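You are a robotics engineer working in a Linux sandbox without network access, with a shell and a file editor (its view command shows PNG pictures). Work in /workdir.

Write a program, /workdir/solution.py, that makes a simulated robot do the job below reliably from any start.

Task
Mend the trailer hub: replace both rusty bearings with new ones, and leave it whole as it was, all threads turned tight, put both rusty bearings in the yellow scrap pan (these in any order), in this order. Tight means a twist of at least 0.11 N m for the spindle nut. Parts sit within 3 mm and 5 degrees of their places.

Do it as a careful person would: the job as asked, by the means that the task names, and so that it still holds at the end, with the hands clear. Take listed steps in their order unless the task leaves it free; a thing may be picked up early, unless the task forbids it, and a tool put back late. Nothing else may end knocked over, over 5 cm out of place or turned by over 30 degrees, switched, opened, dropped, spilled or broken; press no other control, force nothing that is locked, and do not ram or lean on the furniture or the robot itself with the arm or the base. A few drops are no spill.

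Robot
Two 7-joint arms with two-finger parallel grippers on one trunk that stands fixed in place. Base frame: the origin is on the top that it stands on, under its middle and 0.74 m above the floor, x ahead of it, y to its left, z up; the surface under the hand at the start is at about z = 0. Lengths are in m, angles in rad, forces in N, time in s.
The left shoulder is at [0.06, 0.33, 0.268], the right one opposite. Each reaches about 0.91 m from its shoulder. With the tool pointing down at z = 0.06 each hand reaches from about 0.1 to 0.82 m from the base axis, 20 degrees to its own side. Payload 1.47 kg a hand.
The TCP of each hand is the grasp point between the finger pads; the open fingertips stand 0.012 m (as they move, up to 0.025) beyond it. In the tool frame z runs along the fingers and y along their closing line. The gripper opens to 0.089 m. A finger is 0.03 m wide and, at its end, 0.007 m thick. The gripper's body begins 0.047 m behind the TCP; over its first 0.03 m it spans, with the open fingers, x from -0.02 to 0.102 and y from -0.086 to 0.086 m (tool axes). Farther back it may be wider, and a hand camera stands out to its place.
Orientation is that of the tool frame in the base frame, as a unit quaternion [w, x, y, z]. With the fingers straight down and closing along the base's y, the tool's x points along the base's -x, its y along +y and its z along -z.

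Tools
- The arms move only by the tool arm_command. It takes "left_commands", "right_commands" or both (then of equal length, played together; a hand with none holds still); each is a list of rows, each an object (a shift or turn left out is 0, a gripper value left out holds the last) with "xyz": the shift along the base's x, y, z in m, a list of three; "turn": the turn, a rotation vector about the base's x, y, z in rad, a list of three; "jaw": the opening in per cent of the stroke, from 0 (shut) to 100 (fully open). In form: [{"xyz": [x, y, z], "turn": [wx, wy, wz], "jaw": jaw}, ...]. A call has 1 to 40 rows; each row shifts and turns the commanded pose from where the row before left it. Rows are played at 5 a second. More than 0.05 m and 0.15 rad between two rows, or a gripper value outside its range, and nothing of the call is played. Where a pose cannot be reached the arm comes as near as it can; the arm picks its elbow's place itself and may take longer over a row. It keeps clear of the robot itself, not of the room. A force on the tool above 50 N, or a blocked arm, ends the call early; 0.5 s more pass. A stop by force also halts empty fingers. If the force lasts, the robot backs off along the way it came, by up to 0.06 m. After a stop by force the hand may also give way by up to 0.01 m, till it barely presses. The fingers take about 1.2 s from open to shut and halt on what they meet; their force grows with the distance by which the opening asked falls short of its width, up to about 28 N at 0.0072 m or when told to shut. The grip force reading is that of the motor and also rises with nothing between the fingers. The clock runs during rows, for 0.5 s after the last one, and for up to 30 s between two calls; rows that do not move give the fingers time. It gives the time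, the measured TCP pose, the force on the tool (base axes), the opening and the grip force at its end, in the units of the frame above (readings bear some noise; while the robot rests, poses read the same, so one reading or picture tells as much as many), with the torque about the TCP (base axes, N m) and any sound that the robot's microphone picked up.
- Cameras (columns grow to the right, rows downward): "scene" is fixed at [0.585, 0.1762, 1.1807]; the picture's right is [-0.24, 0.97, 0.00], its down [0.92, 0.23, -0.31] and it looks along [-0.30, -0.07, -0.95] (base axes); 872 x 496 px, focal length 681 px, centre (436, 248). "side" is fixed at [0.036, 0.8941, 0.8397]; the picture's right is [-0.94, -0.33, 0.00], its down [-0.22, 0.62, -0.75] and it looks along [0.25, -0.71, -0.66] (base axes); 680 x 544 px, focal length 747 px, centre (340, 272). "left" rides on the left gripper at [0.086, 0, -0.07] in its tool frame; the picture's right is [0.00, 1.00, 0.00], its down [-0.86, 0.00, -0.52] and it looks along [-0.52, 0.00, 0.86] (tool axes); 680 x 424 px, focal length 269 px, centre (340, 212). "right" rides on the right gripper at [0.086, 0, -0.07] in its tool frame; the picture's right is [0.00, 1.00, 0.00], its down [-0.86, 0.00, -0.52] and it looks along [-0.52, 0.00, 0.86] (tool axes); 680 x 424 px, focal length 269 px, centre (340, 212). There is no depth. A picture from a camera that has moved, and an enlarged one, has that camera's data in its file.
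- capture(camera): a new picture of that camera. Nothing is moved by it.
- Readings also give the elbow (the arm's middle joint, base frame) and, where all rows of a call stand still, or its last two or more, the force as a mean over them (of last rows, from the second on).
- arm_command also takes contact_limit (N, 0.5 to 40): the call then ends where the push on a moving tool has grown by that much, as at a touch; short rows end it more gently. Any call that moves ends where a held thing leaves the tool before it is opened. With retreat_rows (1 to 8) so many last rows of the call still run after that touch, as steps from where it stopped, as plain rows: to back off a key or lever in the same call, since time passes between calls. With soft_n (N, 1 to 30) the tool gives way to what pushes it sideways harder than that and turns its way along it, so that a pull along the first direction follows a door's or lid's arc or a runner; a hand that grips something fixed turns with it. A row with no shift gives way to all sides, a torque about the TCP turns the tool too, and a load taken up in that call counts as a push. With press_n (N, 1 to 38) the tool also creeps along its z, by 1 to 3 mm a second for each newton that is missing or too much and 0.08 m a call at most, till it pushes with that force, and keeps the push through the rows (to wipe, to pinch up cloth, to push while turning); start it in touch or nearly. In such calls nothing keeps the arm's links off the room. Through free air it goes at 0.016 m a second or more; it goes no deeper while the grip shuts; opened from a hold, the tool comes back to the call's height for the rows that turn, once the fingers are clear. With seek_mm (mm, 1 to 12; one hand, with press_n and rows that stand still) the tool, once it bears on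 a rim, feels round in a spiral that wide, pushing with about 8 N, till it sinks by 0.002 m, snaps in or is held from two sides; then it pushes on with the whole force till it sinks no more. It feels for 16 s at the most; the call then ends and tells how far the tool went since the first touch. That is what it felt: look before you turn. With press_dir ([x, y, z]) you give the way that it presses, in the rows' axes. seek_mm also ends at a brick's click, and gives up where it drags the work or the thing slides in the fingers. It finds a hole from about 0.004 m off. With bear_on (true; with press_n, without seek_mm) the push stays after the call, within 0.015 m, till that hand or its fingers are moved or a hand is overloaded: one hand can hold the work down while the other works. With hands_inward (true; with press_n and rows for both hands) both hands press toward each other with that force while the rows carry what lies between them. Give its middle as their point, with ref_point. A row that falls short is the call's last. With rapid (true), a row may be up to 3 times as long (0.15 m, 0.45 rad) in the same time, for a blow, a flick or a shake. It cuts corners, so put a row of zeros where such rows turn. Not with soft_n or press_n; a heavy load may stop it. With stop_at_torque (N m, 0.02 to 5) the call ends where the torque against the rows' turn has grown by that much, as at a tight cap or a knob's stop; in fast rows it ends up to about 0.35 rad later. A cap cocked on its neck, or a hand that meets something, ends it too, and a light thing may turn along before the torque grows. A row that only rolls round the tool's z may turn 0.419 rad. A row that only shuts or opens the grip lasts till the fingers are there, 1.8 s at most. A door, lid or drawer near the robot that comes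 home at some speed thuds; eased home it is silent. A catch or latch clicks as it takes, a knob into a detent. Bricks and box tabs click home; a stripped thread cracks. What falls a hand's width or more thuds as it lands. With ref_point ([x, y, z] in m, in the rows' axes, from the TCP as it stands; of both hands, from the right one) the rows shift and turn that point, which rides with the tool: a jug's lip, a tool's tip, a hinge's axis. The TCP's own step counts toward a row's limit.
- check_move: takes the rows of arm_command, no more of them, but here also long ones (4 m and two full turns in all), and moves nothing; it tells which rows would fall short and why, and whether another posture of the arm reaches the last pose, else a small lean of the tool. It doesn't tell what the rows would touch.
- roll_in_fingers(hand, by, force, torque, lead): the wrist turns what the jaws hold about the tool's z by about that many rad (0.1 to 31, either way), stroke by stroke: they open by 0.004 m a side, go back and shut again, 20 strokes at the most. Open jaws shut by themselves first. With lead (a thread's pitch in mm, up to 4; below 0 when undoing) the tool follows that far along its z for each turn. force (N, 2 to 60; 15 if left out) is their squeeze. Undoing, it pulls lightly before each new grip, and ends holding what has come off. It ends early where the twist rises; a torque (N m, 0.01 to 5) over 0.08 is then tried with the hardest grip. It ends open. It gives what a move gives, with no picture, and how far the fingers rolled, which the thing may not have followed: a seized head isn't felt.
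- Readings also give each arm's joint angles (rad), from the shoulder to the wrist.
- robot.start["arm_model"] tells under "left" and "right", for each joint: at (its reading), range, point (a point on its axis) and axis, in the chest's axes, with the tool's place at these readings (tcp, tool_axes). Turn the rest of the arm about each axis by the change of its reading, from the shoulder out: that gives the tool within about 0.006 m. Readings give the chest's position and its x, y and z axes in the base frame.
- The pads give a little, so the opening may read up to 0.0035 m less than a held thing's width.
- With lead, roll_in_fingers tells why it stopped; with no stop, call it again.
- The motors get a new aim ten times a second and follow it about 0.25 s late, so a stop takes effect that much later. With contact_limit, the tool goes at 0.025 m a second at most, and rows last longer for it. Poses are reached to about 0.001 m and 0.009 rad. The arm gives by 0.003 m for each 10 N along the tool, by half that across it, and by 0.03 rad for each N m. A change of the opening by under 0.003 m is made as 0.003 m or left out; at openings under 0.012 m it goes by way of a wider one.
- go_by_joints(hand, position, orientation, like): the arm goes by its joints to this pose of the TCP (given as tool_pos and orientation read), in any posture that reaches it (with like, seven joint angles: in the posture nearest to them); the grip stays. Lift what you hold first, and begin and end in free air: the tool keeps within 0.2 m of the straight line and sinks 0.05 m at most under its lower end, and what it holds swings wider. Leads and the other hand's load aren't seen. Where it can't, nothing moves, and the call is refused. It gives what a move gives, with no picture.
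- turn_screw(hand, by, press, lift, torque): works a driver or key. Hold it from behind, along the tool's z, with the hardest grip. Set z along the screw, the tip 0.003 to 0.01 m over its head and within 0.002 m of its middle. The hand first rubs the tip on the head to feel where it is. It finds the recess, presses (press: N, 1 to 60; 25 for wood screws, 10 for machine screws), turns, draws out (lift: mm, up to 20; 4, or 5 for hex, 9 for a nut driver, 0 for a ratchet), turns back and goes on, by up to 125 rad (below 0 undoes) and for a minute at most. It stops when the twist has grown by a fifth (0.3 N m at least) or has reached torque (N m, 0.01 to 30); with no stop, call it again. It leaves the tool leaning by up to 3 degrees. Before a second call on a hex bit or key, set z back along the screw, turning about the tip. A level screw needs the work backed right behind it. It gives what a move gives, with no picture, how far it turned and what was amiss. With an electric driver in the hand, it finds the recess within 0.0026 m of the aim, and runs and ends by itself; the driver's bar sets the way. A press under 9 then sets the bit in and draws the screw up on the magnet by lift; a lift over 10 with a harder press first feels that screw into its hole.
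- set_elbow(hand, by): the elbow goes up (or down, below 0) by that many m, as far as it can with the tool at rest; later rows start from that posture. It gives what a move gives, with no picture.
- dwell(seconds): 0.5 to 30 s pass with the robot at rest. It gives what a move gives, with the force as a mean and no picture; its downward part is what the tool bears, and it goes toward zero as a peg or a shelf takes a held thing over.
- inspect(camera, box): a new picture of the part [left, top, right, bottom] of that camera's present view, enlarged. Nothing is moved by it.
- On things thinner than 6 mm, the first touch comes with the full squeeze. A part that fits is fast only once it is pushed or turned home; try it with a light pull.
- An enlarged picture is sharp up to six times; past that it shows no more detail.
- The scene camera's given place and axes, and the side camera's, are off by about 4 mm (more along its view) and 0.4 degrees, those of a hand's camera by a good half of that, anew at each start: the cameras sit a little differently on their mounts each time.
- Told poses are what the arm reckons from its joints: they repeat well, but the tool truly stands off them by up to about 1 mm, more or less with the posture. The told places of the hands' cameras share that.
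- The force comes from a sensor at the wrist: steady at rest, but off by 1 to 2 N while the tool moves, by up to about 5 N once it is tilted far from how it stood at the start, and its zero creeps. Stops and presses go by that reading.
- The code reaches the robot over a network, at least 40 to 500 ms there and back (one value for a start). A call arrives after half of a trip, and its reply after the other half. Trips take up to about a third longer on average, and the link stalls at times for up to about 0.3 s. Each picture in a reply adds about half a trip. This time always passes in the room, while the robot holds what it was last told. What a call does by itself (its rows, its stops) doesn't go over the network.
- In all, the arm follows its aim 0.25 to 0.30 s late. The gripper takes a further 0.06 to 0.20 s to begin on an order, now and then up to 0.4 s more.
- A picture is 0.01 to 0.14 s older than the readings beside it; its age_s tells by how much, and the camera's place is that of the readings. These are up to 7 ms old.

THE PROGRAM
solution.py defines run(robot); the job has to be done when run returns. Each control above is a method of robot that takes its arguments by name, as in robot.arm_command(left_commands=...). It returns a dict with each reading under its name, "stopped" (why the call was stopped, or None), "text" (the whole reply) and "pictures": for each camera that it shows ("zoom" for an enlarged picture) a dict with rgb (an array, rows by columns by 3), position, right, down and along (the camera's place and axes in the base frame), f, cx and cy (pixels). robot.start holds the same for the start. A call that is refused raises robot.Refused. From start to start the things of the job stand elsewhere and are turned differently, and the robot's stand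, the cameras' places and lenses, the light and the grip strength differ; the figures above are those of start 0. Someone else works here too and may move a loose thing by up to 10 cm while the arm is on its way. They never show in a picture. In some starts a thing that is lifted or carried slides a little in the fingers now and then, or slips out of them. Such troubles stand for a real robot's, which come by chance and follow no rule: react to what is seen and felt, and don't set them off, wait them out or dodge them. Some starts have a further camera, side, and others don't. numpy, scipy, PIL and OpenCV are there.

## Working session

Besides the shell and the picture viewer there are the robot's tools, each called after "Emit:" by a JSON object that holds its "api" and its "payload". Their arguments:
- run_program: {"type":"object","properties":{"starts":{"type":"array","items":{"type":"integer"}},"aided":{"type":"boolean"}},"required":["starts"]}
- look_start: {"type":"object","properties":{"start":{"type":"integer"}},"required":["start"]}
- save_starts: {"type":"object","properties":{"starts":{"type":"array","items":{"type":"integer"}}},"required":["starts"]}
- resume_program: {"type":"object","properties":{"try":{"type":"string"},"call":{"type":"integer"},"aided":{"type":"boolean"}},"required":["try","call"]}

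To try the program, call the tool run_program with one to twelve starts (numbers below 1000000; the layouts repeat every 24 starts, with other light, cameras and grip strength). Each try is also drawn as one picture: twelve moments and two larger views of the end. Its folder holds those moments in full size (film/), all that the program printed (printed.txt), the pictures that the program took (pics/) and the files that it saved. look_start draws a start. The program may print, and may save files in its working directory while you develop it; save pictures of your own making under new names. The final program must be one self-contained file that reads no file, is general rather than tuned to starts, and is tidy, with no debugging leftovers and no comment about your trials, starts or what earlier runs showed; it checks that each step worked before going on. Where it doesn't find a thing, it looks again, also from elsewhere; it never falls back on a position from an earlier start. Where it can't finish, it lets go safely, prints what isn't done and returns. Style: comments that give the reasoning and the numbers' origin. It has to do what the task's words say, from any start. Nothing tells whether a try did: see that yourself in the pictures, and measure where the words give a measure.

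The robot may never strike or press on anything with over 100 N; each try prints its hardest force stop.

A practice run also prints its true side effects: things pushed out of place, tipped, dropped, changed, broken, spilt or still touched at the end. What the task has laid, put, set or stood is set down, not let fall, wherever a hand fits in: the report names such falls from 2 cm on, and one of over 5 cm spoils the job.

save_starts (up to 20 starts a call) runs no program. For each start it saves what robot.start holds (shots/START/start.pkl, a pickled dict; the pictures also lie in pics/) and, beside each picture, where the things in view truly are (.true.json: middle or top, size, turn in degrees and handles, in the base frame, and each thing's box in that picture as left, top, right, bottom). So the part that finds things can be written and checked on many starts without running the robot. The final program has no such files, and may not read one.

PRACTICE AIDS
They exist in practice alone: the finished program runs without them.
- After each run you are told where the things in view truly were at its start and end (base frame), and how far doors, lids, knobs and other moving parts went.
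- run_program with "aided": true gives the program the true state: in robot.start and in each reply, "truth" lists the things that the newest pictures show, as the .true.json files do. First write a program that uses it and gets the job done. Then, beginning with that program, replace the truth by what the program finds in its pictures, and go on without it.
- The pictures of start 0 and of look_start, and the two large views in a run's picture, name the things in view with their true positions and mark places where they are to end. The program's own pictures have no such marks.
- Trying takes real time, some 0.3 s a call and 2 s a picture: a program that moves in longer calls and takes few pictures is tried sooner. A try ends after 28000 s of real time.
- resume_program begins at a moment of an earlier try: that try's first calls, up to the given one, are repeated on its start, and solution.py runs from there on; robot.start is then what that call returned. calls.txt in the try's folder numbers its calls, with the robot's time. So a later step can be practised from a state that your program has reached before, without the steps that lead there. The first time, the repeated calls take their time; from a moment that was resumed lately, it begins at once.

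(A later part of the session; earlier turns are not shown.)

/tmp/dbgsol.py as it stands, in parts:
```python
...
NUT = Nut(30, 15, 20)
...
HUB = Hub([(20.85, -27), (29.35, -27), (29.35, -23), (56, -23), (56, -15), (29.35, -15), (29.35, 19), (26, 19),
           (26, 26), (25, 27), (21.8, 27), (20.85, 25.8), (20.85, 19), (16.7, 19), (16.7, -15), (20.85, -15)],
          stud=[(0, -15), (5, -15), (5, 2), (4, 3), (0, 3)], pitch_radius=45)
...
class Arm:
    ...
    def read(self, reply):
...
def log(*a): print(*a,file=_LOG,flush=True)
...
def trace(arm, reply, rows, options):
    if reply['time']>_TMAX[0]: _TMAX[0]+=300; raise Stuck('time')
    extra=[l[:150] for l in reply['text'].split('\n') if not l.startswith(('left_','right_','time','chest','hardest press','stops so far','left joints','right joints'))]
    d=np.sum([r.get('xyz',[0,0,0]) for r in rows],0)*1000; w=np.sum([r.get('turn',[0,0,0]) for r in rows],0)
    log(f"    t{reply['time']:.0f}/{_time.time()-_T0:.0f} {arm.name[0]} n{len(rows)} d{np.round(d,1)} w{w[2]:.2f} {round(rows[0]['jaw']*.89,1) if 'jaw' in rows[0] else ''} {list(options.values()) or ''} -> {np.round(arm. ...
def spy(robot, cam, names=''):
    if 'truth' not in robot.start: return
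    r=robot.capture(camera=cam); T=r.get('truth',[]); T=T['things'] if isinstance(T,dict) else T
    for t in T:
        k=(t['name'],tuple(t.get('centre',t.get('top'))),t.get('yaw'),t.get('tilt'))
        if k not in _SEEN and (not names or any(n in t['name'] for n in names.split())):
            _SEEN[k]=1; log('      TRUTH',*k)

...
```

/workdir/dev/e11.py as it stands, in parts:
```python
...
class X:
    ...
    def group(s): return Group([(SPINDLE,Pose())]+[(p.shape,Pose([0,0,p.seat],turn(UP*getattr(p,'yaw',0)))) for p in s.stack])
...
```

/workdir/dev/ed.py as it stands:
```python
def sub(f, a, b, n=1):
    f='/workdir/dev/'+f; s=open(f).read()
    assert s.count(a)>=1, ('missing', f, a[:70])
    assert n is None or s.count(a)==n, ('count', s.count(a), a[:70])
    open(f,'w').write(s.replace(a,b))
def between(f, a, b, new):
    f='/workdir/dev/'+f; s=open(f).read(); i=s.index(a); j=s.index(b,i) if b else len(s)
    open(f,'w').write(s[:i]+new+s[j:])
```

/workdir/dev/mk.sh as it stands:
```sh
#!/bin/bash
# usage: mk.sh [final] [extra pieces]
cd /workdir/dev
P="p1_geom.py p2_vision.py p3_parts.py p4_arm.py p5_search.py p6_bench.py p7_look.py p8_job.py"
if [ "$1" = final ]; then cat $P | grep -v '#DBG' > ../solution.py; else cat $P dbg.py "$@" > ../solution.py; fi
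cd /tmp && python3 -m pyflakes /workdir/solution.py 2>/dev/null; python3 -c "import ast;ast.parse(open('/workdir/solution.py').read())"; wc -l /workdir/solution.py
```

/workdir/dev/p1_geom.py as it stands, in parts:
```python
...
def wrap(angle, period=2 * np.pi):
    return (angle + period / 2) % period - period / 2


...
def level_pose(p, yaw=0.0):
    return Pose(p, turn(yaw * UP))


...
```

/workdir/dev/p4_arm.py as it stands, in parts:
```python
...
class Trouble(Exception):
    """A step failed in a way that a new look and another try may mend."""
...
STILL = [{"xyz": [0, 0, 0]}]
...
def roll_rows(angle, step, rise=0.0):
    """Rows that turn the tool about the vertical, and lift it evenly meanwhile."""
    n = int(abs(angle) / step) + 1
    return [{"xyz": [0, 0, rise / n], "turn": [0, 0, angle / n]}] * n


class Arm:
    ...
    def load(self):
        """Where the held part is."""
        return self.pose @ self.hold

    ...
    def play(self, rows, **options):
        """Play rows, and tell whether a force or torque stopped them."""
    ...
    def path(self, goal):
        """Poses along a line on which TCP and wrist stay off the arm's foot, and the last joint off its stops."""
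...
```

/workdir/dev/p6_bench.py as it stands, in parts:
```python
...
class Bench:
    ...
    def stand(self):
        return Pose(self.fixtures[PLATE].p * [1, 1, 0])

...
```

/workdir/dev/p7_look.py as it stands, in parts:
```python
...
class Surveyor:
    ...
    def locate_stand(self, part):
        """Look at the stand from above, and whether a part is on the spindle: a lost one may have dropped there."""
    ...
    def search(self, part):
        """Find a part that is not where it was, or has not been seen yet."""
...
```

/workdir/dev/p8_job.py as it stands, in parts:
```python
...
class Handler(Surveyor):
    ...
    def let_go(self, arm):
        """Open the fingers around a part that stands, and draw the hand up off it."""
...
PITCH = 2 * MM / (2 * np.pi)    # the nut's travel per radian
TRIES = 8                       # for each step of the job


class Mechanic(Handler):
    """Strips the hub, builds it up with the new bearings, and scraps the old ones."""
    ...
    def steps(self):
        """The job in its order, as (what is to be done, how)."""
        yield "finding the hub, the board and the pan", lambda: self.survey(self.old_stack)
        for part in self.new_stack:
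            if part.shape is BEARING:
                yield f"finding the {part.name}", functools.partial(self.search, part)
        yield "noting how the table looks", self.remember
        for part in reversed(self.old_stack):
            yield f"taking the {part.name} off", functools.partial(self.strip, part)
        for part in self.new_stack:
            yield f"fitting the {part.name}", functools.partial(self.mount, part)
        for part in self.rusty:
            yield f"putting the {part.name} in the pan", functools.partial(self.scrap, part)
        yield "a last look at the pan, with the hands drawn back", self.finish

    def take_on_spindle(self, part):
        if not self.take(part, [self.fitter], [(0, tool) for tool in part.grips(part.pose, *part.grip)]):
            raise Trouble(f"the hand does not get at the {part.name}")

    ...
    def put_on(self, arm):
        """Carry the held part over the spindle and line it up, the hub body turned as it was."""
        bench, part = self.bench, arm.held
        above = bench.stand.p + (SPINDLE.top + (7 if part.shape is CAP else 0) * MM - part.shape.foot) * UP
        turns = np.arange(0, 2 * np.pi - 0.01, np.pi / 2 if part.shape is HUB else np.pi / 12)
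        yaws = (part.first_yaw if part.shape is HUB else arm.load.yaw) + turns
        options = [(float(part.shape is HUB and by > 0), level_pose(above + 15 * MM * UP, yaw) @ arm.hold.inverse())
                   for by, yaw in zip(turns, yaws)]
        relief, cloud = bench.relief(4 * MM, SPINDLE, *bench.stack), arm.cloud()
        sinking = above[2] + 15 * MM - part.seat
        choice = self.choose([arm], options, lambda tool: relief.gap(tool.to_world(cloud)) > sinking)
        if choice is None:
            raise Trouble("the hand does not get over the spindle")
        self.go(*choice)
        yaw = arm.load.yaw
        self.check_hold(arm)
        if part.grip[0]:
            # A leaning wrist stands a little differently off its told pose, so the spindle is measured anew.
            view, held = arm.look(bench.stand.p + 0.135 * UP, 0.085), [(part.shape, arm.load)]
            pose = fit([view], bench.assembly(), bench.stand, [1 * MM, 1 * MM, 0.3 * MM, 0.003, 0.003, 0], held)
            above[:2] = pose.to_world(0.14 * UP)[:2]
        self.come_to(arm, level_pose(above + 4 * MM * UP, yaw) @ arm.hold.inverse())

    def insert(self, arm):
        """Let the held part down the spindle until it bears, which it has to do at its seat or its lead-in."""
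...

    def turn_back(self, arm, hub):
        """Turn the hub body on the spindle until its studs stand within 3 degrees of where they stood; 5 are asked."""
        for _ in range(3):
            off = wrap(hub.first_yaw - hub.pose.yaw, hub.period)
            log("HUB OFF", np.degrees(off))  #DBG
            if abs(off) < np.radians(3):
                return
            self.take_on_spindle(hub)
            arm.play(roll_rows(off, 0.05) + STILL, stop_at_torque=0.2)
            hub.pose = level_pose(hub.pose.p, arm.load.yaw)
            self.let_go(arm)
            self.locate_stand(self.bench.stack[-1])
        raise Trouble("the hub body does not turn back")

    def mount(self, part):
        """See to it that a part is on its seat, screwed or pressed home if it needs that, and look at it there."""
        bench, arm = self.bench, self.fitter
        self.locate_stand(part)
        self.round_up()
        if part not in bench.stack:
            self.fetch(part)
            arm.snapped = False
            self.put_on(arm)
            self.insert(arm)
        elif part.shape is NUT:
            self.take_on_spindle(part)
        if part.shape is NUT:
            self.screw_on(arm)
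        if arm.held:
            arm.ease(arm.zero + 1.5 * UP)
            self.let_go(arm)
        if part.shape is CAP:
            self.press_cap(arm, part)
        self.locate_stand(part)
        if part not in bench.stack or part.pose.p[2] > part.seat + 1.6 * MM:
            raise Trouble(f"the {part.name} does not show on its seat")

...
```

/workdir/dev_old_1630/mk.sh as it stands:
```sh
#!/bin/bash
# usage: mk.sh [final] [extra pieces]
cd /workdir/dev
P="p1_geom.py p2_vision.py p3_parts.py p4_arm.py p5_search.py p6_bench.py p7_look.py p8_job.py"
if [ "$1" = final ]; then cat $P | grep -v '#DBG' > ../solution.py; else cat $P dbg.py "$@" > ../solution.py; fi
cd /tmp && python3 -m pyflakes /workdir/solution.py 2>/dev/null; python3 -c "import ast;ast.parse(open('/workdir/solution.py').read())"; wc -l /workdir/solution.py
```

```bash
cd /workdir/dev; python3 - <<'EOF'
import sys
sys.path.insert(0,'/workdir/dev')
from ed import *
between('p8_job.py','    def turn_back(self, arm, hub):','    def mount(self, part):','''    def turn_back(self):
        """See to it that the hub body's studs stand within 2 degrees of where they stood.

        5 degrees are asked, and the nut drags the body along by up to 3 as it comes tight.
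        """
        arm, hub = self.fitter, next(part for part in self.new_stack if part.shape is HUB)
        for _ in range(4):
            self.locate_stand(self.bench.stack[-1])
            off = wrap(hub.first_yaw - hub.pose.yaw, hub.period)
            log("HUB OFF", np.degrees(off))  #DBG
            if abs(off) < np.radians(2):
                return
            self.take_on_spindle(hub)
            arm.play(roll_rows(off, 0.05) + STILL, stop_at_torque=0.2)
            hub.pose = level_pose(hub.pose.p, arm.load.yaw)
            self.let_go(arm)
        raise Trouble("the hub body does not turn back")

''')
sub('p8_job.py','''        for part in self.new_stack:
            yield f"fitting the {part.name}", functools.partial(self.mount, part)
''','''        for part in self.new_stack:
            if part.shape is NUT:    # until then the hub body turns freely, and without disturbing the nut
                yield "turning the hub body as it was", self.turn_back
            yield f"fitting the {part.name}", functools.partial(self.mount, part)
''')
EOF
cat ed.py; grep -n "def turn_back" -A22 p8_job.py; cat p4_arm.py
```

```text
def sub(f, a, b, n=1):
    f='/workdir/dev/'+f; s=open(f).read()
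    assert s.count(a)>=1, ('missing', f, a[:70])
    assert n is None or s.count(a)==n, ('count', s.count(a), a[:70])
    open(f,'w').write(s.replace(a,b))
def between(f, a, b, new):
    f='/workdir/dev/'+f; s=open(f).read(); i=s.index(a); j=s.index(b,i) if b else len(s)
    open(f,'w').write(s[:i]+new+s[j:])
471:    def turn_back(self):
472-        """See to it that the hub body's studs stand within 2 degrees of where they stood.
473-
474-        5 degrees are asked, and the nut drags the body along by up to 3 as it comes tight.
475-        """
476-        arm, hub = self.fitter, next(part for part in self.new_stack if part.shape is HUB)
477-        for _ in range(4):
478-            self.locate_stand(self.bench.stack[-1])
479-            off = wrap(hub.first_yaw - hub.pose.yaw, hub.period)
480-            log("HUB OFF", np.degrees(off))  #DBG
481-            if abs(off) < np.radians(2):
482-                return
483-            self.take_on_spindle(hub)
484-            arm.play(roll_rows(off, 0.05) + STILL, stop_at_torque=0.2)
485-            hub.pose = level_pose(hub.pose.p, arm.load.yaw)
486-            self.let_go(arm)
487-        raise Trouble("the hub body does not turn back")
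488-
489-    def mount(self, part):
490-        """See to it that a part is on its seat, screwed or pressed home if it needs that, and look at it there."""
491-        bench, arm = self.bench, self.fitter
492-        self.locate_stand(part)
493-        self.round_up()


# ---------------------------------------------------------------- one arm

class Trouble(Exception):
    """A step failed in a way that a new look and another try may mend."""


class Slipped(Trouble):
    """The part has left the fingers."""


class OutOfReach(Trouble):
    """The arm does not get to a pose."""


class Stuck(Exception):
    """There is nothing left to try."""


STILL = [{"xyz": [0, 0, 0]}]


def heading(tool):
    """The yaw, as tool_axes takes it, of a tool that may lean."""
    x = swing(tool.axis, -UP) @ tool.R[:, 0]
    return float(np.arctan2(-x[1], -x[0]))


def rows_through(poses, step, turn_step=0.14):
    """Rows for arm_command that lead through the poses, none longer than the steps."""
    rows = []
    for a, b in zip(poses, poses[1:]):
        shift, by = b.p - a.p, turn_of(b.R @ a.R.T)
        n = int(max(np.linalg.norm(shift) / step, np.linalg.norm(by) / turn_step)) + 1
        rows += [{"xyz": (shift / n).tolist(), "turn": (by / n).tolist()}] * n
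    return rows


def roll_rows(angle, step, rise=0.0):
    """Rows that turn the tool about the vertical, and lift it evenly meanwhile."""
    n = int(abs(angle) / step) + 1
    return [{"xyz": [0, 0, rise / n], "turn": [0, 0, angle / n]}] * n


class Arm:
    """An arm's latest readings, what it holds, and its moves by feel."""

    STROKE, PADS = 0.089, 3.5 * MM            # the widest opening, and by how much the pads give
    GIVE = np.array([0.15, 0.15, 0.3]) * MM   # per newton, across and along the upright tool, from the robot's data
    EYE = np.array([0.086, 0, -0.07])         # the camera's place in the tool frame
    # The points of the hand that stand out most: fingertips, knuckles, camera and plug.
    OUTLINE = np.array([(0, 0, 12), (0, 80, -60), (0, -80, -60), (105, 0, -80), (-55, 0, -100)]) * MM

    def __init__(self, robot, name):
        self.robot, self.name = robot, name
        self.shoulder = np.add(robot.start["arm_model"][name]["point"][0], robot.start["chest position"])
        self.foot, self.side = self.shoulder[:2], np.sign(self.shoulder[1])
        self.posts = np.array([self.foot, self.foot * [1, -1], (0, 0)])   # both arms' feet and the mast between them
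        self.snapped = False    # whether a snap has been heard since this was last cleared
        self.read(robot.start)
        self.mount = Mount(2.5 * MM, 0.005)
        self.first_view = self.look()
        self.held = None    # the part in the fingers
        self.hold = None    # its pose in the tool's frame
        self.zero = self.force    # the force when the hand was last known to touch nothing

    def read(self, reply):
        w, x, y, z = reply[self.name + "_orientation"]
        self.pose = Pose(reply[self.name + "_tool_pos"], Rotation.from_quat([x, y, z, w]).as_matrix())
        self.force = np.array(reply[self.name + "_wrist_force"])
        self.torque = np.array(reply[self.name + "_torque"])
        self.width = reply[self.name + "_grip_width"]
        self.joints = reply[self.name + "_joint angles"]
        self.elbow = reply[self.name + "_elbow"]  #DBG
        self.snapped |= "snap" in reply["text"]

    @property
    def load(self):
        """Where the held part is."""
        return self.pose @ self.hold

    def cloud(self):
        """Points over the hand, the wrist and what is held, in the tool's frame."""
        carried = [self.hold.to_world(thinned(self.held.shape.surface, 3000))] if self.held else []
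        return np.vstack([hand_points(self.width), WRIST] + carried)

    def play(self, rows, **options):
        """Play rows, and tell whether a force or torque stopped them."""
        for first in range(0, len(rows), 40):
            reply = self.robot.arm_command(**{self.name + "_commands": rows[first:first + 40]}, **options)
            self.read(reply)
            trace(self, reply, rows[first:first + 40], options)  #DBG
            if self.held and ("left the tool" in reply["text"] or self.width + self.PADS < 0.8 * self.held.width):
                raise Slipped(f"the {self.held.name} left the fingers")
            if reply["stopped"] and "blocked" in reply["stopped"]:
                raise Trouble(f"the {self.name} arm is blocked")
            if reply["stopped"]:
                return True
            if "out of reach" in reply["text"]:
                raise OutOfReach(f"the {self.name} hand fell short of its place")
        return False

    def set_jaws(self, width):
        self.play([{"jaw": float(np.clip(100 * width / self.STROKE, 0, 100))}])

    def rest(self):
        """Stand still for the mean of a few force readings."""
        self.play(STILL * 3)
        return self.force

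    def shift(self, by, step=10 * MM, **options):
        return self.play(rows_through([self.pose, self.pose.moved(by)], step), **options)

    def probe(self, depth):
        """The force after a short step down, or up if below 0. It is read at rest, where it is true to 0.2 N."""
        self.play([{"xyz": [0, 0, -depth]}] + STILL * 3)
        return self.force

    def ease(self, zero, axes=(1, 1, 1)):
        """Give way to what pushes the tool, until the force is within 1 N of zero along the axes."""
        for _ in range(4):
            push = (self.force - zero) * axes
            if np.linalg.norm(push) < 1:
                return
            self.play([{"xyz": (push * self.GIVE).tolist()}] + STILL * 3)

    def settle(self, goal):
        """Take up what a move in free air has left between the tool and its goal.

        Every move overshoots by some 0.3 mm, so a small remainder is only halved.
        """
        for _ in range(3):
            miss, by = goal.p - self.pose.p, turn_of(goal.R @ self.pose.R.T)
            if np.linalg.norm(miss) < 0.5 * MM and np.linalg.norm(by) < 0.012:
                return
            share = 0.5 if np.linalg.norm(miss) < 1.2 * MM else 0.9
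            rows = rows_through([self.pose, self.pose.moved(share * miss, share * by)], 10 * MM)
            if self.play(rows, contact_limit=10):
                break
        if np.linalg.norm(goal.p - self.pose.p) > 2 * MM or np.linalg.norm(goal.R - self.pose.R) > 0.04:
            raise Trouble(f"the {self.name} hand does not get to its place")

    def sink(self, floor, zero, force=4):
        """Go down until the tool bears on something with a force, or to the height floor; tell whether it bears.

        While the tool moves its force is off by up to 2 N, so a stop counts only once a probe at rest confirms it.
        A push from the side is a chamfer leading the way, and is followed.
        """
        for _ in range(20):
            if not self.shift(min(floor - self.pose.p[2], 0) * UP, 2 * MM, contact_limit=4):
                if self.rest()[2] - zero[2] < 1:
                    return False
            for _ in range(4):
                push = self.probe(1 * MM) - zero
                if np.linalg.norm(push[:2]) > 1.5:
                    self.ease(zero, (1, 1, 0))
                    push = self.force - zero
                if push[2] > force:
                    return True
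                if push[2] < 1:
                    break
        return True

    def bearing_of(self, tool):
        """The direction from the arm's foot to its wrist, 0.2 m behind the TCP."""
        x, y = (tool.p - 0.2 * tool.axis)[:2] - self.foot
        return np.arctan2(y, x)

    def winding(self, tool):
        """About what the last joint reads: 0 with the camera facing away from the arm's foot, its stops near pi."""
        return wrap(heading(tool) - self.bearing_of(tool) - np.pi)

    def unwound(self, point):
        """The yaw at which the last joint is in the middle of its range, with the tool upright over a point."""
        return self.bearing_of(Pose(point, tool_axes(0))) + np.pi

    @property
    def contorted(self):
        """Whether the joints have wandered from the plain posture: shoulder round, upper arm twisted, wrist over."""
        return (abs(self.joints[0]) > 2 or abs(self.joints[2]) > 1.3
                or abs(wrap(self.side * self.joints[6] - self.winding(self.pose))) > 1.2)

    def go_by_joints(self, goal):
        """Go to a pose in the plain posture: upper arm upright, forearm level, hand down."""
        like = [-self.side * self.bearing_of(goal), 0, 0, 1.6, 0, 1.6, self.side * self.winding(goal)]
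        x, y, z, w = Rotation.from_matrix(goal.R).as_quat().tolist()
        self.read(self.robot.go_by_joints(hand=self.name, position=goal.p.tolist(), orientation=[w, x, y, z],
                                          like=[float(angle) for angle in like]))
        log("  JOINTS", self.name, self.pose.p, np.array(self.joints))  #DBG

    def lift_elbow(self):
        """Raise an elbow that has swung out to the side. From there it would sink farther with every move."""
        if abs(self.joints[2]) > 0.5:
            self.read(self.robot.set_elbow(hand=self.name, by=0.25))
            log("  ELBOW", self.name, self.pose.p, np.array(self.elbow), np.array(self.joints))  #DBG

    def unfold(self):
        """Move the hand out and up if the elbow is folded nearly to its stop: from there it may not rise straight."""
        if self.joints[3] > 2.85:
            bearing = self.bearing_of(self.pose)
            self.shift(30 * MM * np.array([np.cos(bearing), np.sin(bearing), 1]), 3 * MM, contact_limit=8)

    def span(self, tool):
        """The distance from shoulder to wrist joint, which stands off the tool's axis towards the elbow, 0.3 m up."""
        wrist = tool.p - WRIST_BACK * tool.axis - self.shoulder
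        aside = 0.3 * UP - wrist
        return np.linalg.norm(wrist + WRIST_OFF * unit(aside - (aside @ tool.axis) * tool.axis))

    def strain(self, tool):
        """How awkward a pose is, from 0.

        It counts the tool's lean, the last joint's turn, a wrist too near, too far or up against the other arm,
        an elbow near its stop (at a span of 0.134 m), a hand too near a post (the robot keeps it 0.07 m off their
        middles), and a tool that points outward in line with the forearm, where the joints swing wildly.
        """
        reach, apart, _ = np.linalg.norm((tool.p - 0.2 * tool.axis)[:2] - self.posts, axis=1)
        winding, bearing = abs(self.winding(tool)), self.bearing_of(tool)
        room = np.linalg.norm(tool.to_world(self.OUTLINE)[:, None, :2] - self.posts, axis=2).min()
        outward = tool.axis @ [np.cos(bearing), np.sin(bearing), 0]
        return (np.pi - tool.tilt + 0.1 * winding ** 2 + 20 * max(winding - 2.4, 0)
                + 30 * max(0.22 - reach, 0) + 15 * max(reach - 0.55, 0) + 40 * max(0.25 - apart, 0)
                + 250 * max(0.145 - self.span(tool), 0) + 100 * max(0.085 - room, 0) + 3 * max(outward - 0.4, 0))

    def path(self, goal):
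        """Poses along a line on which TCP and wrist stay off the arm's foot, and the last joint off its stops."""
        start = self.pose
        wound = self.side * self.joints[6] + wrap(self.winding(start) - self.side * self.joints[6])
        roll = self.winding(goal) - wound + wrap(self.bearing_of(goal) - self.bearing_of(start))
        count = int(max(np.linalg.norm(goal.p - start.p) / 0.02, abs(roll) / 0.12,
                        np.linalg.norm(goal.axis - start.axis) / 0.1)) + 2
        poses = []
        for t in np.linspace(0, 1, count):
            axis = unit(start.axis + t * (goal.axis - start.axis))
            pose = Pose(start.p + t * (goal.p - start.p), swing(-UP, axis) @ tool_axes(heading(start) + t * roll))
            for back, wanted in ((0, 0.2), (0.2, 0.24)):
                first, last, now = [(each.p - back * each.axis)[:2] - self.foot for each in (start, goal, pose)]
                least = np.minimum(np.linalg.norm([first, last], axis=1), wanted) @ [1 - t, t]
                pose.p[:2] += unit(now) * max(least - np.linalg.norm(now), 0)
            poses.append(pose)
        return poses

    def can_follow(self, poses):
        """Ask the robot whether it reaches a way through the poses, thinned out to what one call takes."""
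        rows = rows_through([self.pose, *thinned(np.array(poses), 39)], np.inf, np.inf)
        text = self.robot.check_move(**{self.name + "_commands": rows})["text"]
        if "fall short" in text: log("   check", self.name, poses[-1].p, round(heading(poses[-1]), 2), round(np.pi - poses[-1].tilt, 2), text[:260])  #DBG
        # The first row is the lift with which every way begins, so it is no ground for choosing between them.
        return "fall short" not in text or "fall short: row 1 (" in text

    def look(self, point=None, size=np.inf):
        """A picture from the hand's camera, enlarged to show so many metres around a point."""
        if point is None:
            picture = self.robot.capture(camera=self.name)["pictures"][self.name]
        else:
            # The camera rides on the tool, so the box can be worked out in any earlier picture of it.
            box = self.first_view.box_around(self.first_view.tool.to_world(self.pose.to_local(point)), size)
            picture = self.robot.inspect(camera=self.name, box=box)["pictures"]["zoom"]
        return View(picture, self.mount, self.pose, self.width)
```

```bash
cd /workdir/dev; python3 - <<'EOF'
import sys
sys.path.insert(0,'/workdir/dev')
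from ed import *
sub('p8_job.py','''            self.locate_stand(self.bench.stack[-1])
            off =''','''            self.locate_stand(hub)
            off =''')
EOF
cat > askew.py <<'EOF'

_put_on=Mechanic.put_on
def _put_on2(self, arm):
    part=arm.held
    if part.shape is not HUB: return _put_on(self, arm)
    keep=part.first_yaw
    by=np.radians([14,-25,38,-7][int(abs(self.bench.stand.p[0])*1e4)%4])
    log("ASKEW BY", np.degrees(by), "first", np.degrees(keep))
    part.first_yaw=keep+by
    try: _put_on(self, arm)
    finally: part.first_yaw=keep
Mechanic.put_on=_put_on2
EOF
./mk.sh askew.py
```

```text
2256 /workdir/solution.py
```

Emit:
{"api": "run_program", "payload": {"starts": [212,229,231,224], "aided": true}}

```text
start 212: the program ran to its end; ended at 1923 s after 991 calls; force stops 0; side effects: none; picture: runs/049_start212/film.png
truly, at the start (base frame, m): new blue bearing middle [0.302, -0.259, 0.024], turned 35.0 degrees; new blue bearing middle [0.159, -0.005, 0.018], turned -78.0 degrees; hub body middle [0.24, 0.25, 0.1], turned -90.0 degrees; dust cap middle [0.24, 0.25, 0.144], turned -90.0 degrees; yellow scrap pan inside top [0.54, -0.27, 0.004], turned -90.0 degrees; hub board middle [0.28, 0.0, 0.009], turned -90.0 degrees; hub leaflet middle [0.543, 0.14, 0.133], turned -81.0 degrees; axle stand middle [0.24, 0.25, 0.085], turned -90.0 degrees; yellow scrap pan middle [0.54, -0.27, 0.014], turned -90.0 degrees
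truly, at the end (base frame, m): new blue bearing middle [0.239, 0.25, 0.128], turned 77.0 degrees; new blue bearing middle [0.24, 0.251, 0.076], turned -112.0 degrees; hub body middle [0.239, 0.251, 0.1], turned -91.0 degrees; thrust washer middle [0.24, 0.251, 0.14], turned -49.0 degrees; spindle nut middle [0.239, 0.25, 0.15], turned -71.0 degrees; dust cap middle [0.239, 0.251, 0.144], turned -75.0 degrees; rusty bearing middle [0.54, -0.294, 0.013], turned -120.0 degrees; rusty bearing middle [0.541, -0.238, 0.013], turned -68.0 degrees; yellow scrap pan inside top [0.54, -0.27, 0.004], turned -90.0 degrees
Trouble: the rusty outer bearing left the fingers.
Trouble: the fingers do not get down beside the new inner bearing.
Trouble: the hub body left the fingers.
Trouble: the rusty inner bearing left the fingers.
The hub is mended and both rusty bearings are in the pan.

start 229: the program ran to its end; ended at 2005 s after 870 calls; force stops 0; side effects: none; picture: runs/049_start229/film.png
truly, at the start (base frame, m): new blue bearing middle [0.239, -0.261, 0.024], turned -80.0 degrees; new blue bearing middle [0.218, -0.335, 0.024], turned -42.0 degrees; hub body middle [0.24, 0.25, 0.1], turned -90.0 degrees; dust cap middle [0.24, 0.25, 0.144], turned -90.0 degrees; yellow scrap pan inside top [0.54, -0.27, 0.004], turned -90.0 degrees; hub board middle [0.28, 0.0, 0.009], turned -90.0 degrees; axle stand middle [0.24, 0.25, 0.085], turned -90.0 degrees; hub leaflet middle [0.573, 0.256, 0.133], turned -89.0 degrees
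truly, at the end (base frame, m): new blue bearing middle [0.243, 0.249, 0.076], turned -83.0 degrees; new blue bearing middle [0.242, 0.249, 0.128], turned -1.0 degrees; hub body middle [0.243, 0.249, 0.1], turned -90.0 degrees; thrust washer middle [0.242, 0.249, 0.14], turned -48.0 degrees; spindle nut middle [0.242, 0.249, 0.151], turned -12.0 degrees; dust cap middle [0.243, 0.249, 0.144], turned -71.0 degrees; rusty bearing middle [0.542, -0.293, 0.013], turned -58.0 degrees; rusty bearing middle [0.541, -0.236, 0.013], turned -75.0 degrees; yellow scrap pan inside top [0.54, -0.27, 0.004], turned -90.0 degrees
Trouble: the left hand met something on its way.
The hub is mended and both rusty bearings are in the pan.

start 231: the program ran to its end; ended at 2045 s after 1061 calls; force stops 0; side effects: none; picture: runs/049_start231/film.png
truly, at the start (base frame, m): new blue bearing middle [0.159, -0.259, 0.018], turned 101.0 degrees; hub body middle [0.24, 0.25, 0.1], turned -90.0 degrees; dust cap middle [0.24, 0.25, 0.144], turned -90.0 degrees; yellow scrap pan inside top [0.54, -0.27, 0.004], turned -90.0 degrees; hub leaflet middle [0.511, 0.209, 0.133], turned -91.0 degrees; axle stand middle [0.24, 0.25, 0.085], turned -90.0 degrees; hub board middle [0.28, 0.0, 0.009], turned -90.0 degrees
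truly, at the end (base frame, m): new blue bearing middle [0.24, 0.25, 0.128], turned 166.0 degrees; hub body middle [0.24, 0.25, 0.1], turned -90.0 degrees; thrust washer middle [0.24, 0.25, 0.14], turned -90.0 degrees; spindle nut middle [0.24, 0.25, 0.151], turned -52.0 degrees; dust cap middle [0.24, 0.25, 0.144], turned -44.0 degrees; rusty bearing middle [0.542, -0.294, 0.013], turned -120.0 degrees; rusty bearing middle [0.544, -0.239, 0.013], turned 152.0 degrees; yellow scrap pan inside top [0.54, -0.27, 0.004], turned -90.0 degrees
Trouble: the rusty outer bearing left the fingers.
Trouble: the spacer left the fingers.
The hub is mended and both rusty bearings are in the pan.

start 224: the program ran to its end; ended at 1949 s after 914 calls; force stops 0; side effects: none; picture: runs/049_start224/film.png
truly, at the start (base frame, m): new blue bearing middle [0.201, -0.05, 0.026], turned -3.0 degrees; new blue bearing middle [0.331, -0.243, 0.024], turned 123.0 degrees; hub body middle [0.24, 0.25, 0.1], turned -90.0 degrees; dust cap middle [0.24, 0.25, 0.144], turned -90.0 degrees; yellow scrap pan inside top [0.54, -0.27, 0.004], turned -90.0 degrees; axle stand middle [0.24, 0.25, 0.085], turned -90.0 degrees; hub leaflet middle [0.539, 0.103, 0.133], turned -91.0 degrees; hub board middle [0.28, 0.0, 0.009], turned -90.0 degrees
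truly, at the end (base frame, m): new blue bearing middle [0.242, 0.249, 0.076], turned -79.0 degrees; new blue bearing middle [0.241, 0.249, 0.128], turned 147.0 degrees; hub body middle [0.242, 0.248, 0.1], turned -94.0 degrees; thrust washer middle [0.242, 0.248, 0.14], turned -71.0 degrees; spindle nut middle [0.242, 0.249, 0.15], turned -96.0 degrees; dust cap middle [0.242, 0.248, 0.144], turned -59.0 degrees; rusty bearing middle [0.54, -0.293, 0.013], turned -118.0 degrees; rusty bearing middle [0.541, -0.235, 0.013], turned -75.0 degrees; yellow scrap pan inside top [0.54, -0.27, 0.004], turned -90.0 degrees
The hub is mended and both rusty bearings are in the pan.
```

```bash
cd /workdir; for s in 212 229 231 224; do echo == $s; f=$(ls runs/049_start$s/trace.txt runs/049_start$s/*/trace.txt 2>/dev/null | head -1); grep -n "ASKEW\|HUB OFF\|TRUTH hub body\|STEP\|TROUBLE" $f | cut -c1-150 | sed -n '1,200p' | awk '/ASKEW/{p=1} p' | head -40; done
```

```text
== 212
590:ASKEW BY -25.0 first -0.5692484355326127
593:TROUBLE the hub body left the fingers
594:      TRUTH hub body (0.244, 0.105, 0.044) -125.0 0
624:ASKEW BY -7.0 first -0.5692484355326127
629:      TRUTH hub body (0.239, 0.25, 0.191) -99.0 0
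645:      TRUTH hub body (0.239, 0.251, 0.1) -97.0 0
646:STEP fitting the new outer bearing
686:STEP fitting the washer
727:STEP turning the hub body as it was
731:HUB OFF 7.050430054670894
749:HUB OFF -0.058111067335842675
750:      TRUTH hub body (0.239, 0.25, 0.1) -90.0 0
751:STEP fitting the spindle nut
952:      TRUTH hub body (0.239, 0.251, 0.1) -91.0 0
956:STEP fitting the dust cap
1020:STEP putting the rusty inner bearing in the pan
1038:TROUBLE the rusty inner bearing left the fingers
1083:STEP putting the rusty outer bearing in the pan
1117:STEP a last look at the pan, with the hands drawn back
== 229
540:ASKEW BY 38.0 first -0.35494069985191484
545:      TRUTH hub body (0.24, 0.248, 0.197) -52.0 0
562:      TRUTH hub body (0.241, 0.249, 0.1) -52.0 0
563:STEP fitting the new outer bearing
630:STEP fitting the washer
683:STEP turning the hub body as it was
687:HUB OFF -38.44675001221003
702:HUB OFF -0.10901401116202966
705:      TRUTH hub body (0.242, 0.25, 0.1) -90.0 0
707:STEP fitting the spindle nut
863:      TRUTH hub body (0.243, 0.25, 0.1) -90.0 0
868:STEP fitting the dust cap
931:      TRUTH hub body (0.243, 0.249, 0.1) -90.0 0
933:STEP putting the rusty inner bearing in the pan
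967:STEP putting the rusty outer bearing in the pan
1000:STEP a last look at the pan, with the hands drawn back
== 231
740:ASKEW BY -7.0 first -0.011224352965883592
745:      TRUTH hub body (0.241, 0.249, 0.197) -98.0 0
758:      TRUTH hub body (0.24, 0.25, 0.1) -97.0 0
759:STEP fitting the new outer bearing
837:STEP fitting the washer
877:STEP turning the hub body as it was
881:HUB OFF 7.1795552632852555
899:HUB OFF -0.0441775249878453
900:STEP fitting the spindle nut
1043:STEP fitting the dust cap
1108:STEP putting the rusty inner bearing in the pan
1144:STEP putting the rusty outer bearing in the pan
1175:STEP a last look at the pan, with the hands drawn back
== 224
515:ASKEW BY -25.0 first -0.12145354748870736
520:      TRUTH hub body (0.241, 0.249, 0.197) -115.0 0
539:      TRUTH hub body (0.241, 0.249, 0.1) -115.0 0
540:STEP fitting the new outer bearing
581:STEP fitting the washer
619:STEP turning the hub body as it was
623:HUB OFF 24.891728699968834
641:HUB OFF 0.28009464454941024
644:      TRUTH hub body (0.241, 0.249, 0.1) -90.0 0
646:STEP fitting the spindle nut
936:      TRUTH hub body (0.242, 0.248, 0.1) -94.0 0
942:STEP fitting the dust cap
1003:STEP putting the rusty inner bearing in the pan
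1038:STEP putting the rusty outer bearing in the pan
1072:STEP a last look at the pan, with the hands drawn back
```

```bash
cd /workdir; f=$(ls runs/049_start224/trace.txt runs/049_start224/*/trace.txt 2>/dev/null | head -1); sed -n 646,942p $f | grep -v "^    t" | cut -c1-170 | head -90; echo; for s in 212 229 231; do f=$(ls runs/049_start$s/trace.txt runs/049_start$s/*/trace.txt 2>/dev/null | head -1); echo == $s; awk '/STEP fitting the spindle nut/{p=1} /STEP fitting the dust/{p=0} p' $f | grep "TURNED\|TIGHTEN" | tail -6 | cut -c1-120; done
```

```text
STEP fitting the spindle nut
STAND [241.65  248.183] 0.46 [('washer', np.float64(140.0), 0.52, 0.62)]
  ABSENT spindle nut -0.02 0.35
  CHOSE left [0.34  0.099 0.044] yaw 2.39 tilt 0.0 cost 0.0
CONFIRM spindle nut [339.889  99.085  24.543] [-0.043 -0.321 -0.002] 0.69
  CHOSE left [0.242 0.248 0.197] yaw 2.65 tilt 0.0 cost 0.61
HOLD spindle nut [-0.545  0.067  0.695] 0.65 tilt -0.006 at [241.201 248.167 177.049]
      TRUTH spindle nut (0.241, 0.248, 0.178) 62.0 0
SANK spindle nut True 7.2
TURNED -1.04 158.7 False [ 2.  -2.2  3.6] 0.0
TURNED -1.05 158.3 False [-0.7  0.6  3.3] 0.03
ON THREAD? 6.0
TURNED -2.97 157.4 False [-0.6 -0.3  0.4] 0.01
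TURNED -2.98 156.4 False [-2.7 -1.1 -0.1] 0.01
TURNED -2.97 155.5 False [-1.4  1.4 -0.8] 0.01
TURNED -2.97 154.6 False [-2.7 -0.4 -0.5] 0.02
TURNED -2.97 153.6 False [-1.   1.6  0.3] 0.01
TURNED -2.97 152.7 False [ 0.  -0.1  0.7] 0.0
TURNED -2.95 151.7 False [ 0.  -0.8  0.6] 0.0
TURNED -2.96 151.0 False [0.5 0.  0.4] 0.01
STAND [242.345 248.209] 0.31 [('spindle nut', np.float64(151.0), 1.96, 0.53)]
TURNED -1.06 151.0 False [ 0.9 -0.4  0.2] 0.02
STAND [242.548 248.082] 0.33 [('spindle nut', np.float64(151.0), 0.97, 0.43)]
TURNED -0.65 151.0 True [-0.1  0.3  0.7] -0.11
TIGHTEN 0.1 [ 1.2 -0.6  0. ] 2.401
TIGHTEN 0.07 [-0.2 -0.5  0.1] 2.39
TIGHTEN 0.07 [-0.3  0.5  0.9] 2.373
TIGHTEN 0.12 [ 1.5 -1.   0.1] 2.358
TIGHTEN 0.1 [ 1.5 -1.2 -0.2] 2.342
TIGHTEN 0.06 [-0.2 -0.7  0.2] 2.325
TIGHTEN 0.09 [-0.6  0.7  1.1] 2.31
TIGHTEN 0.15 [ 1.  -0.7  0. ] 2.292
TIGHTEN 0.14 [ 1.6 -1.8  0.1] 2.286
TIGHTEN 0.05 [-1.1  0.   0.5] 2.268
TIGHTEN 0.1 [-1.2  0.8  1.2] 2.255
TIGHTEN 0.14 [ 1.3 -1.1  0. ] 2.239
STAND [242.886 247.933] 0.3 [('spindle nut', np.float64(151.0), 0.25, 0.31)]
TURNED -0.0 151.0 True [-0.6  0.1  0.2] -0.03
TIGHTEN 0.05 [0.  0.2 0.1] -2.909
TIGHTEN 0.05 [0.1 0.5 0.1] -2.925
TIGHTEN 0.01 [-1.3  0.5  0.9] -2.943
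TIGHTEN 0.05 [-1.5  0.4  1.1] -2.957
TIGHTEN 0.06 [-0.8  0.3  0.8] -2.971
TIGHTEN 0.05 [-1.3 -0.1  0.3] -2.987
TIGHTEN 0.06 [-1.2 -0.1  0.4] -3.002
TIGHTEN 0.09 [-0.9  0.   0.4] -3.016
TIGHTEN 0.15 [ 0.  -0.4  0.3] -3.031
TIGHTEN 0.1 [-0.1  0.6  0.7] -3.046
TIGHTEN 0.05 [-1.1  0.1  0.1] -3.062
TIGHTEN 0.13 [-0.8 -0.1  0.2] -3.076
STAND [242.789 247.799] 0.35 [('spindle nut', np.float64(151.0), 0.14, 0.34)]
TURNED -0.02 151.0 True [0.4 0.2 0.2] -0.21
TIGHTEN 0.16 [ 0.4 -0.4  0.2] -3.023
TIGHTEN 0.13 [ 0.2 -0.3  0. ] -3.04
TIGHTEN 0.09 [-1.1  0.   0.3] -3.058
TIGHTEN 0.17 [ 0.6 -0.7 -0.1] -3.072
TIGHTEN 0.18 [ 1.  -0.3 -0.1] -3.088
TIGHTEN 0.09 [-1.1  0.2  0.8] -3.102
TIGHTEN 0.15 [-0.4 -0.7  0. ] -3.116
TIGHTEN 0.17 [0.7 0.  0. ] -3.13
TIGHTEN 0.16 [ 0.8  0.  -0.1] 3.14
TIGHTEN 0.18 [0.7 0.  0.1] 3.126
TIGHTEN 0.12 [-0.6  0.3  0.9] 3.112
TIGHTEN 0.14 [-1.1  0.2  0.5] 3.094
STAND [242.487 247.964] 0.29 [('spindle nut', np.float64(151.0), 0.02, 0.37)]
TURNED -0.02 151.0 True [0.5 0.1 0.1] -0.17
TIGHTEN 0.15 [ 0.2 -0.1  0. ] 3.14
TIGHTEN 0.16 [-1.   0.   0.4] 3.122
TIGHTEN 0.14 [-0.4  0.2  0.6] 3.11
TIGHTEN 0.16 [-0.7 -0.4 -0.1] 3.094
TIGHTEN 0.14 [-0.5  0.3  0.5] 3.08
TIGHTEN 0.13 [-1.2 -0.1  0.2] 3.066
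TIGHTEN 0.12 [-1.1 -0.2  0.1] 3.052
TIGHTEN 0.27 [ 1. -1.  0.] 3.036
STAND [242.488 247.896] 0.41 [('spindle nut', np.float64(151.0), -0.07, 0.55)]
ON SPINDLE? spindle nut 0.73 0.03 151.0
      TRUTH new blue bearing (0.241, 0.249, 0.076) -79.0 0
      TRUTH new blue bearing (0.241, 0.249, 0.128) 147.0 0
      TRUTH hub body (0.242, 0.248, 0.1) -94.0 0
      TRUTH thrust washer (0.242, 0.248, 0.14) -71.0 0
      TRUTH spindle nut (0.242, 0.249, 0.15) -96.0 0
      TRUTH dust cap (0.34, 0.019, 0.042) -89.0 0
      TRUTH axle stand (0.242, 0.249, 0.085) -90.0 0
      TRUTH hub board (0.281, 0.0, 0.009) -90.0 0
STEP fitting the dust cap

== 212
TURNED -0.01 151.0 True [ 0.3 -0.1 -0.1] 0.09
TIGHTEN 0.18 [ 0.4  0.1 -0.5] -2.753
TIGHTEN 0.11 [ 0.8 -1.  -0.2] -2.768
TIGHTEN -0.04 [-0.1 -1.2  0. ] -2.782
TIGHTEN 0.11 [-0.7  0.4  0.3] -2.798
TIGHTEN 0.22 [0.3 0.1 0.1] -2.812
== 229
TIGHTEN 0.2 [-0.1 -0.3  0. ] -2.77
TIGHTEN 0.19 [-0.1 -0.4 -0.2] -2.784
TIGHTEN 0.18 [-0.1 -0.3  0. ] -2.802
TIGHTEN 0.17 [ 0.  -0.4  0.1] -2.812
TIGHTEN 0.19 [ 0.3 -0.4 -0.2] -2.832
TIGHTEN 0.45 [ 0.3 -0.6 -0.1] -2.834
== 231
TIGHTEN 0.17 [-0.1  0.   0. ] 2.832
TIGHTEN 0.16 [0.3 0.  0.4] 2.818
TIGHTEN 0.18 [-0.2 -0.3  0.2] 2.802
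TIGHTEN 0.17 [-0.1 -0.3  0. ] 2.786
TIGHTEN 0.18 [ 0.1 -0.1 -0.1] 2.773
TIGHTEN 0.21 [-0.1 -0.2  0. ] 2.755
```

```bash
cd /workdir; python3 - <<'EOF'
import glob,re,os
rows=[]
for f in sorted(glob.glob('runs/0[34]*_start*/trace.txt')+glob.glob('runs/0[34]*_start*/*/trace.txt')):
    L=open(f).read().split('\n')
    hub=None; wash=None; pre=None; post=None; n=0; inn=False
    for l in L:
        m=re.search(r'TRUTH hub body \(.*\) (-?[\d.]+)',l)
        if m: hub=float(m.group(1))
        m=re.search(r'TRUTH thrust washer \(.*\) (-?[\d.]+)',l)
        if m: wash=float(m.group(1))
        if l.startswith('STEP fitting the spindle nut'): pre=(hub,wash); inn=True
        if inn and l.startswith('TIGHTEN'): n+=1
        if l.startswith('STEP fitting the dust cap'): post=(hub,wash); inn=False
    if pre and post and pre[0] is not None and pre[1] is not None:
        w=lambda a:(a+180)%360-180
        rows.append((w(post[0]-pre[0]),w(post[1]-pre[1]),n,w(hub-post[0])))
import collections
print(len(rows), sorted(collections.Counter(r[0] for r in rows).items()))
print('after cap', sorted(collections.Counter(r[3] for r in rows).items()))
print([r for r in rows if r[0]<=-3])
print(sorted(r[2] for r in rows))
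print(sorted(r[1] for r in rows))
EOF
```

```text
106 [(-4.0, 1), (-3.0, 5), (-2.0, 21), (-1.0, 38), (0.0, 41)]
after cap [(0.0, 105), (1.0, 1)]
[(-3.0, -12.0, 27, 0.0), (-3.0, -11.0, 32, 0.0), (-3.0, -9.0, 24, 0.0), (-3.0, -10.0, 29, 0.0), (-3.0, -12.0, 27, 0.0), (-4.0, -13.0, 44, 0.0)]
[1, 1, 2, 6, 6, 7, 7, 8, 8, 8, 9, 9, 9, 9, 9, 10, 10, 10, 10, 10, 10, 10, 10, 11, 11, 11, 11, 11, 11, 11, 11, 12, 12, 12, 12, 13, 13, 13, 13, 13, 14, 14, 14, 14, 14, 14, 14, 15, 15, 15, 15, 15, 15, 16, 16, 16, 16, 17, 17, 17, 18, 18, 18, 18, 18, 18, 18, 18, 18, 18, 18, 18, 18, 18, 18, 19, 19, 19, 20, 20, 20, 20, 20, 20, 20, 20, 21, 21, 21, 22, 22, 23, 23, 23, 24, 24, 24, 25, 27, 27, 28, 28, 29, 30, 32, 44]
[-13.0, -12.0, -12.0, -11.0, -11.0, -10.0, -10.0, -9.0, -9.0, -8.0, -8.0, -8.0, -8.0, -8.0, -8.0, -8.0, -7.0, -7.0, -7.0, -7.0, -7.0, -7.0, -6.0, -6.0, -6.0, -6.0, -6.0, -6.0, -5.0, -5.0, -5.0, -5.0, -5.0, -5.0, -5.0, -5.0, -5.0, -5.0, -5.0, -5.0, -4.0, -4.0, -4.0, -4.0, -4.0, -4.0, -4.0, -4.0, -4.0, -4.0, -4.0, -3.0, -3.0, -3.0, -3.0, -3.0, -3.0, -3.0, -2.0, -2.0, -2.0, -2.0, -2.0, -1.0, -1.0, -1.0, -1.0, -1.0, -1.0, -1.0, 0.0, 0.0, 0.0, 0.0, 0.0, 0.0, 0.0, 0.0, 0.0, 0.0, 0.0, 0.0, 0.0, 0.0, 0.0, 0.0, 0.0, 0.0, 0.0, 0.0, 0.0, 0.0, 0.0, 0.0, 0.0, 0.0, 0.0, 0.0, 0.0, 0.0, 0.0, 0.0, 0.0, 0.0, 0.0, 0.0]
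```

```bash
cd /workdir/dev; python3 - <<'EOF'
import sys
sys.path.insert(0,'/workdir/dev')
from ed import *
sub('p8_job.py','''TRIES = 8                       # for each step of the job
''','''AHEAD = np.radians(1.5)         # how far the hub body is set ahead: the nut drags it by up to 4 degrees as it bites
TRIES = 8                       # for each step of the job
''')
sub('p8_job.py','''(part.first_yaw if part.shape is HUB else arm.load.yaw) + turns''','''(part.first_yaw + AHEAD if part.shape is HUB else arm.load.yaw) + turns''')
sub('p8_job.py','''        """See to it that the hub body's studs stand within 2 degrees of where they stood.

        5 degrees are asked, and the nut drags the body along by up to 3 as it comes tight.
        """
''','''        """See to it that the hub body's studs stand as they stood, to 2 degrees out of the 5 allowed."""
''')
sub('p8_job.py','wrap(hub.first_yaw - hub.pose.yaw, hub.period)','wrap(hub.first_yaw + AHEAD - hub.pose.yaw, hub.period)')
EOF
./mk.sh final; cd /workdir; grep -c "DBG\|log(\|spy(\|trace(" solution.py; awk 'length>120' solution.py; python3 -c "import importlib.util as u; s=u.spec_from_file_location('s','/workdir/solution.py'); m=u.module_from_spec(s); s.loader.exec_module(m); print('imports ok')"; diff final_v2.py solution.py; cp solution.py final_v3.py; cp -r dev dev_old_1710
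```

```text
2179 /workdir/solution.py
2
imports ok
205c205,206
<         self.surface = np.vstack([self.surface] + [self.stud.surface + s for s in self.seats])
---
>         self.studs = Group([(self.stud, Pose(seat)) for seat in self.seats])
>         self.surface = np.vstack([self.surface, self.studs.surface])
212c213
<         return np.vstack([super().edges(eye)] + [self.stud.edges(eye - s) + np.r_[s, 0, 0, 0] for s in self.seats])
---
>         return np.vstack([super().edges(eye), self.studs.edges(eye)])
1008a1010,1018
> def by_studs(view, part, pose, others=()):
>     """A part's pose, turned to where its studs show if it has any. In the whole outline the circles outweigh them."""
>     if part.shape is not HUB:
>         return pose
>     poses = [Pose(pose.p, pose.R @ turn(spin * UP)) for spin in np.radians(np.arange(-45, 45, 1.5))]
>     scores = [match([view], HUB.studs, turned, [(HUB, turned), *others], 0.6 * MM) for turned in poses]
>     return poses[np.argmax(scores)] if max(scores) > 0.25 else pose
> 
> 
1013c1023
<     for spin in np.linspace(-0.5, 0.5, 31) * part.period if part.period else [0.0]:
---
>     for spin in np.linspace(-0.5, 0.5, 31) * part.period if part.shape is NUT else [0.0]:
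1017c1027
<     pose = max(tries, key=lambda t: t[0])[1]
---
>     pose = by_studs(view, part, max(tries, key=lambda t: t[0])[1], others)
1044a1055
>         self.first_yaw = None   # how it was turned on the spindle before the work
1068,1069c1079,1085
<     def right_way_up(self, pose):
<         return pose @ Pose(R=turn([np.pi, 0, 0])) if self.reversible and pose.axis[2] < 0 else pose
---
>     def likeliest(self, pose):
>         """Of the poses that look like this one, that which is right way up and turned least from the last known."""
>         if self.reversible and pose.axis[2] < 0:
>             pose = pose @ Pose(R=turn([np.pi, 0, 0]))
>         if self.period:
>             pose = pose @ Pose(R=turn(self.period * round((self.pose.yaw - pose.yaw) / self.period) * UP))
>         return pose
1469c1485
<         """Keep a picture of the table, against which a lost part will stand out."""
---
>         """Note how the hub's parts are turned, and keep a picture of the table, against which a lost one stands out."""
1470a1487,1489
>         self.locate_stand(bench.stack[-1])
>         for part in bench.stack:
>             part.first_yaw = part.pose.yaw
1490a1510
>         pose = by_studs(view, part, pose, others)
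1508c1528
<         pose = part.right_way_up(pose)
---
>         pose = part.likeliest(pose)
1704c1724
<             return level_pose(np.r_[load.p[:2], tool.p[2] + lowest - part.shape.foot], part.right_way_up(load).yaw)
---
>             return level_pose(np.r_[load.p[:2], tool.p[2] + lowest - part.shape.foot], part.likeliest(load).yaw)
1786a1807
>         pose = by_studs(view, part, pose)
1795a1817
> AHEAD = np.radians(1.5)         # how far the hub body is set ahead: the nut drags it by up to 4 degrees as it bites
1817a1840,1841
>             if part.shape is NUT:    # until then the hub body turns freely, and without disturbing the nut
>                 yield "turning the hub body as it was", self.turn_back
1999c2023
<         yaws = (bench.fixtures[PLATE].yaw if part.shape is HUB else arm.load.yaw) + turns
---
>         yaws = (part.first_yaw + AHEAD if part.shape is HUB else arm.load.yaw) + turns
2007a2032
>         yaw = arm.load.yaw
2014c2039
<         self.come_to(arm, level_pose(above + 4 * MM * UP, arm.load.yaw) @ arm.hold.inverse())
---
>         self.come_to(arm, level_pose(above + 4 * MM * UP, yaw) @ arm.hold.inverse())
2028a2054,2067
> 
>     def turn_back(self):
>         """See to it that the hub body's studs stand as they stood, to 2 degrees out of the 5 allowed."""
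>         arm, hub = self.fitter, next(part for part in self.new_stack if part.shape is HUB)
>         for _ in range(4):
>             self.locate_stand(hub)
>             off = wrap(hub.first_yaw + AHEAD - hub.pose.yaw, hub.period)
>             if abs(off) < np.radians(2):
>                 return
>             self.take_on_spindle(hub)
>             arm.play(roll_rows(off, 0.05) + STILL, stop_at_torque=0.2)
>             hub.pose = level_pose(hub.pose.p, arm.load.yaw)
>             self.let_go(arm)
>         raise Trouble("the hub body does not turn back")
```

```bash
cd /workdir; grep -n "DBG\|log(\|spy(\|trace(" solution.py; sed -n 1,40p solution.py
```

```text
393:        image = cv2.GaussianBlur(np.log(self.rgb.astype(np.float32) + 30), (0, 0), 1.2)
947:    change = np.subtract(*[np.log(cv2.blur(view.rgb, (3, 3)).astype(np.float32) + 20) for view in (after, before)])
"""Replace the two rusty bearings of a trailer hub, and put them in the scrap pan.

The hub stands on an upright spindle. One arm takes its seven parts off from the top down, parks them on the board,
and builds the hub up again with the new bearings. Only then do the rusty ones go into the pan, as the task orders.

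The parts fit with some 0.35 mm of play, far less than the cameras' told places are off by. So each hand's camera is
first calibrated on the scene, every thing is measured by fitting its outline to close pictures, and the last
millimetres are felt. Every step looks or feels whether it worked, and can start anew from whatever state it finds:
a part that has slipped or been moved is searched for, picked up as it lies and stood upright again.

Lengths are in metres and in the base frame, unless a docstring or the factor MM says otherwise.
"""
import contextlib
import functools
import itertools

import cv2
import numpy as np
from scipy.ndimage import maximum_filter1d
from scipy.spatial.transform import Rotation

MM = 0.001
UP = np.array([0.0, 0.0, 1.0])


# ---------------------------------------------------------------- poses

def unit(v):
    return v / (np.linalg.norm(v, axis=-1, keepdims=True) + 1e-12)


def turn(vector):
    return Rotation.from_rotvec(vector).as_matrix()


def turn_of(matrix):
    return Rotation.from_matrix(matrix).as_rotvec()


def wrap(angle, period=2 * np.pi):
```

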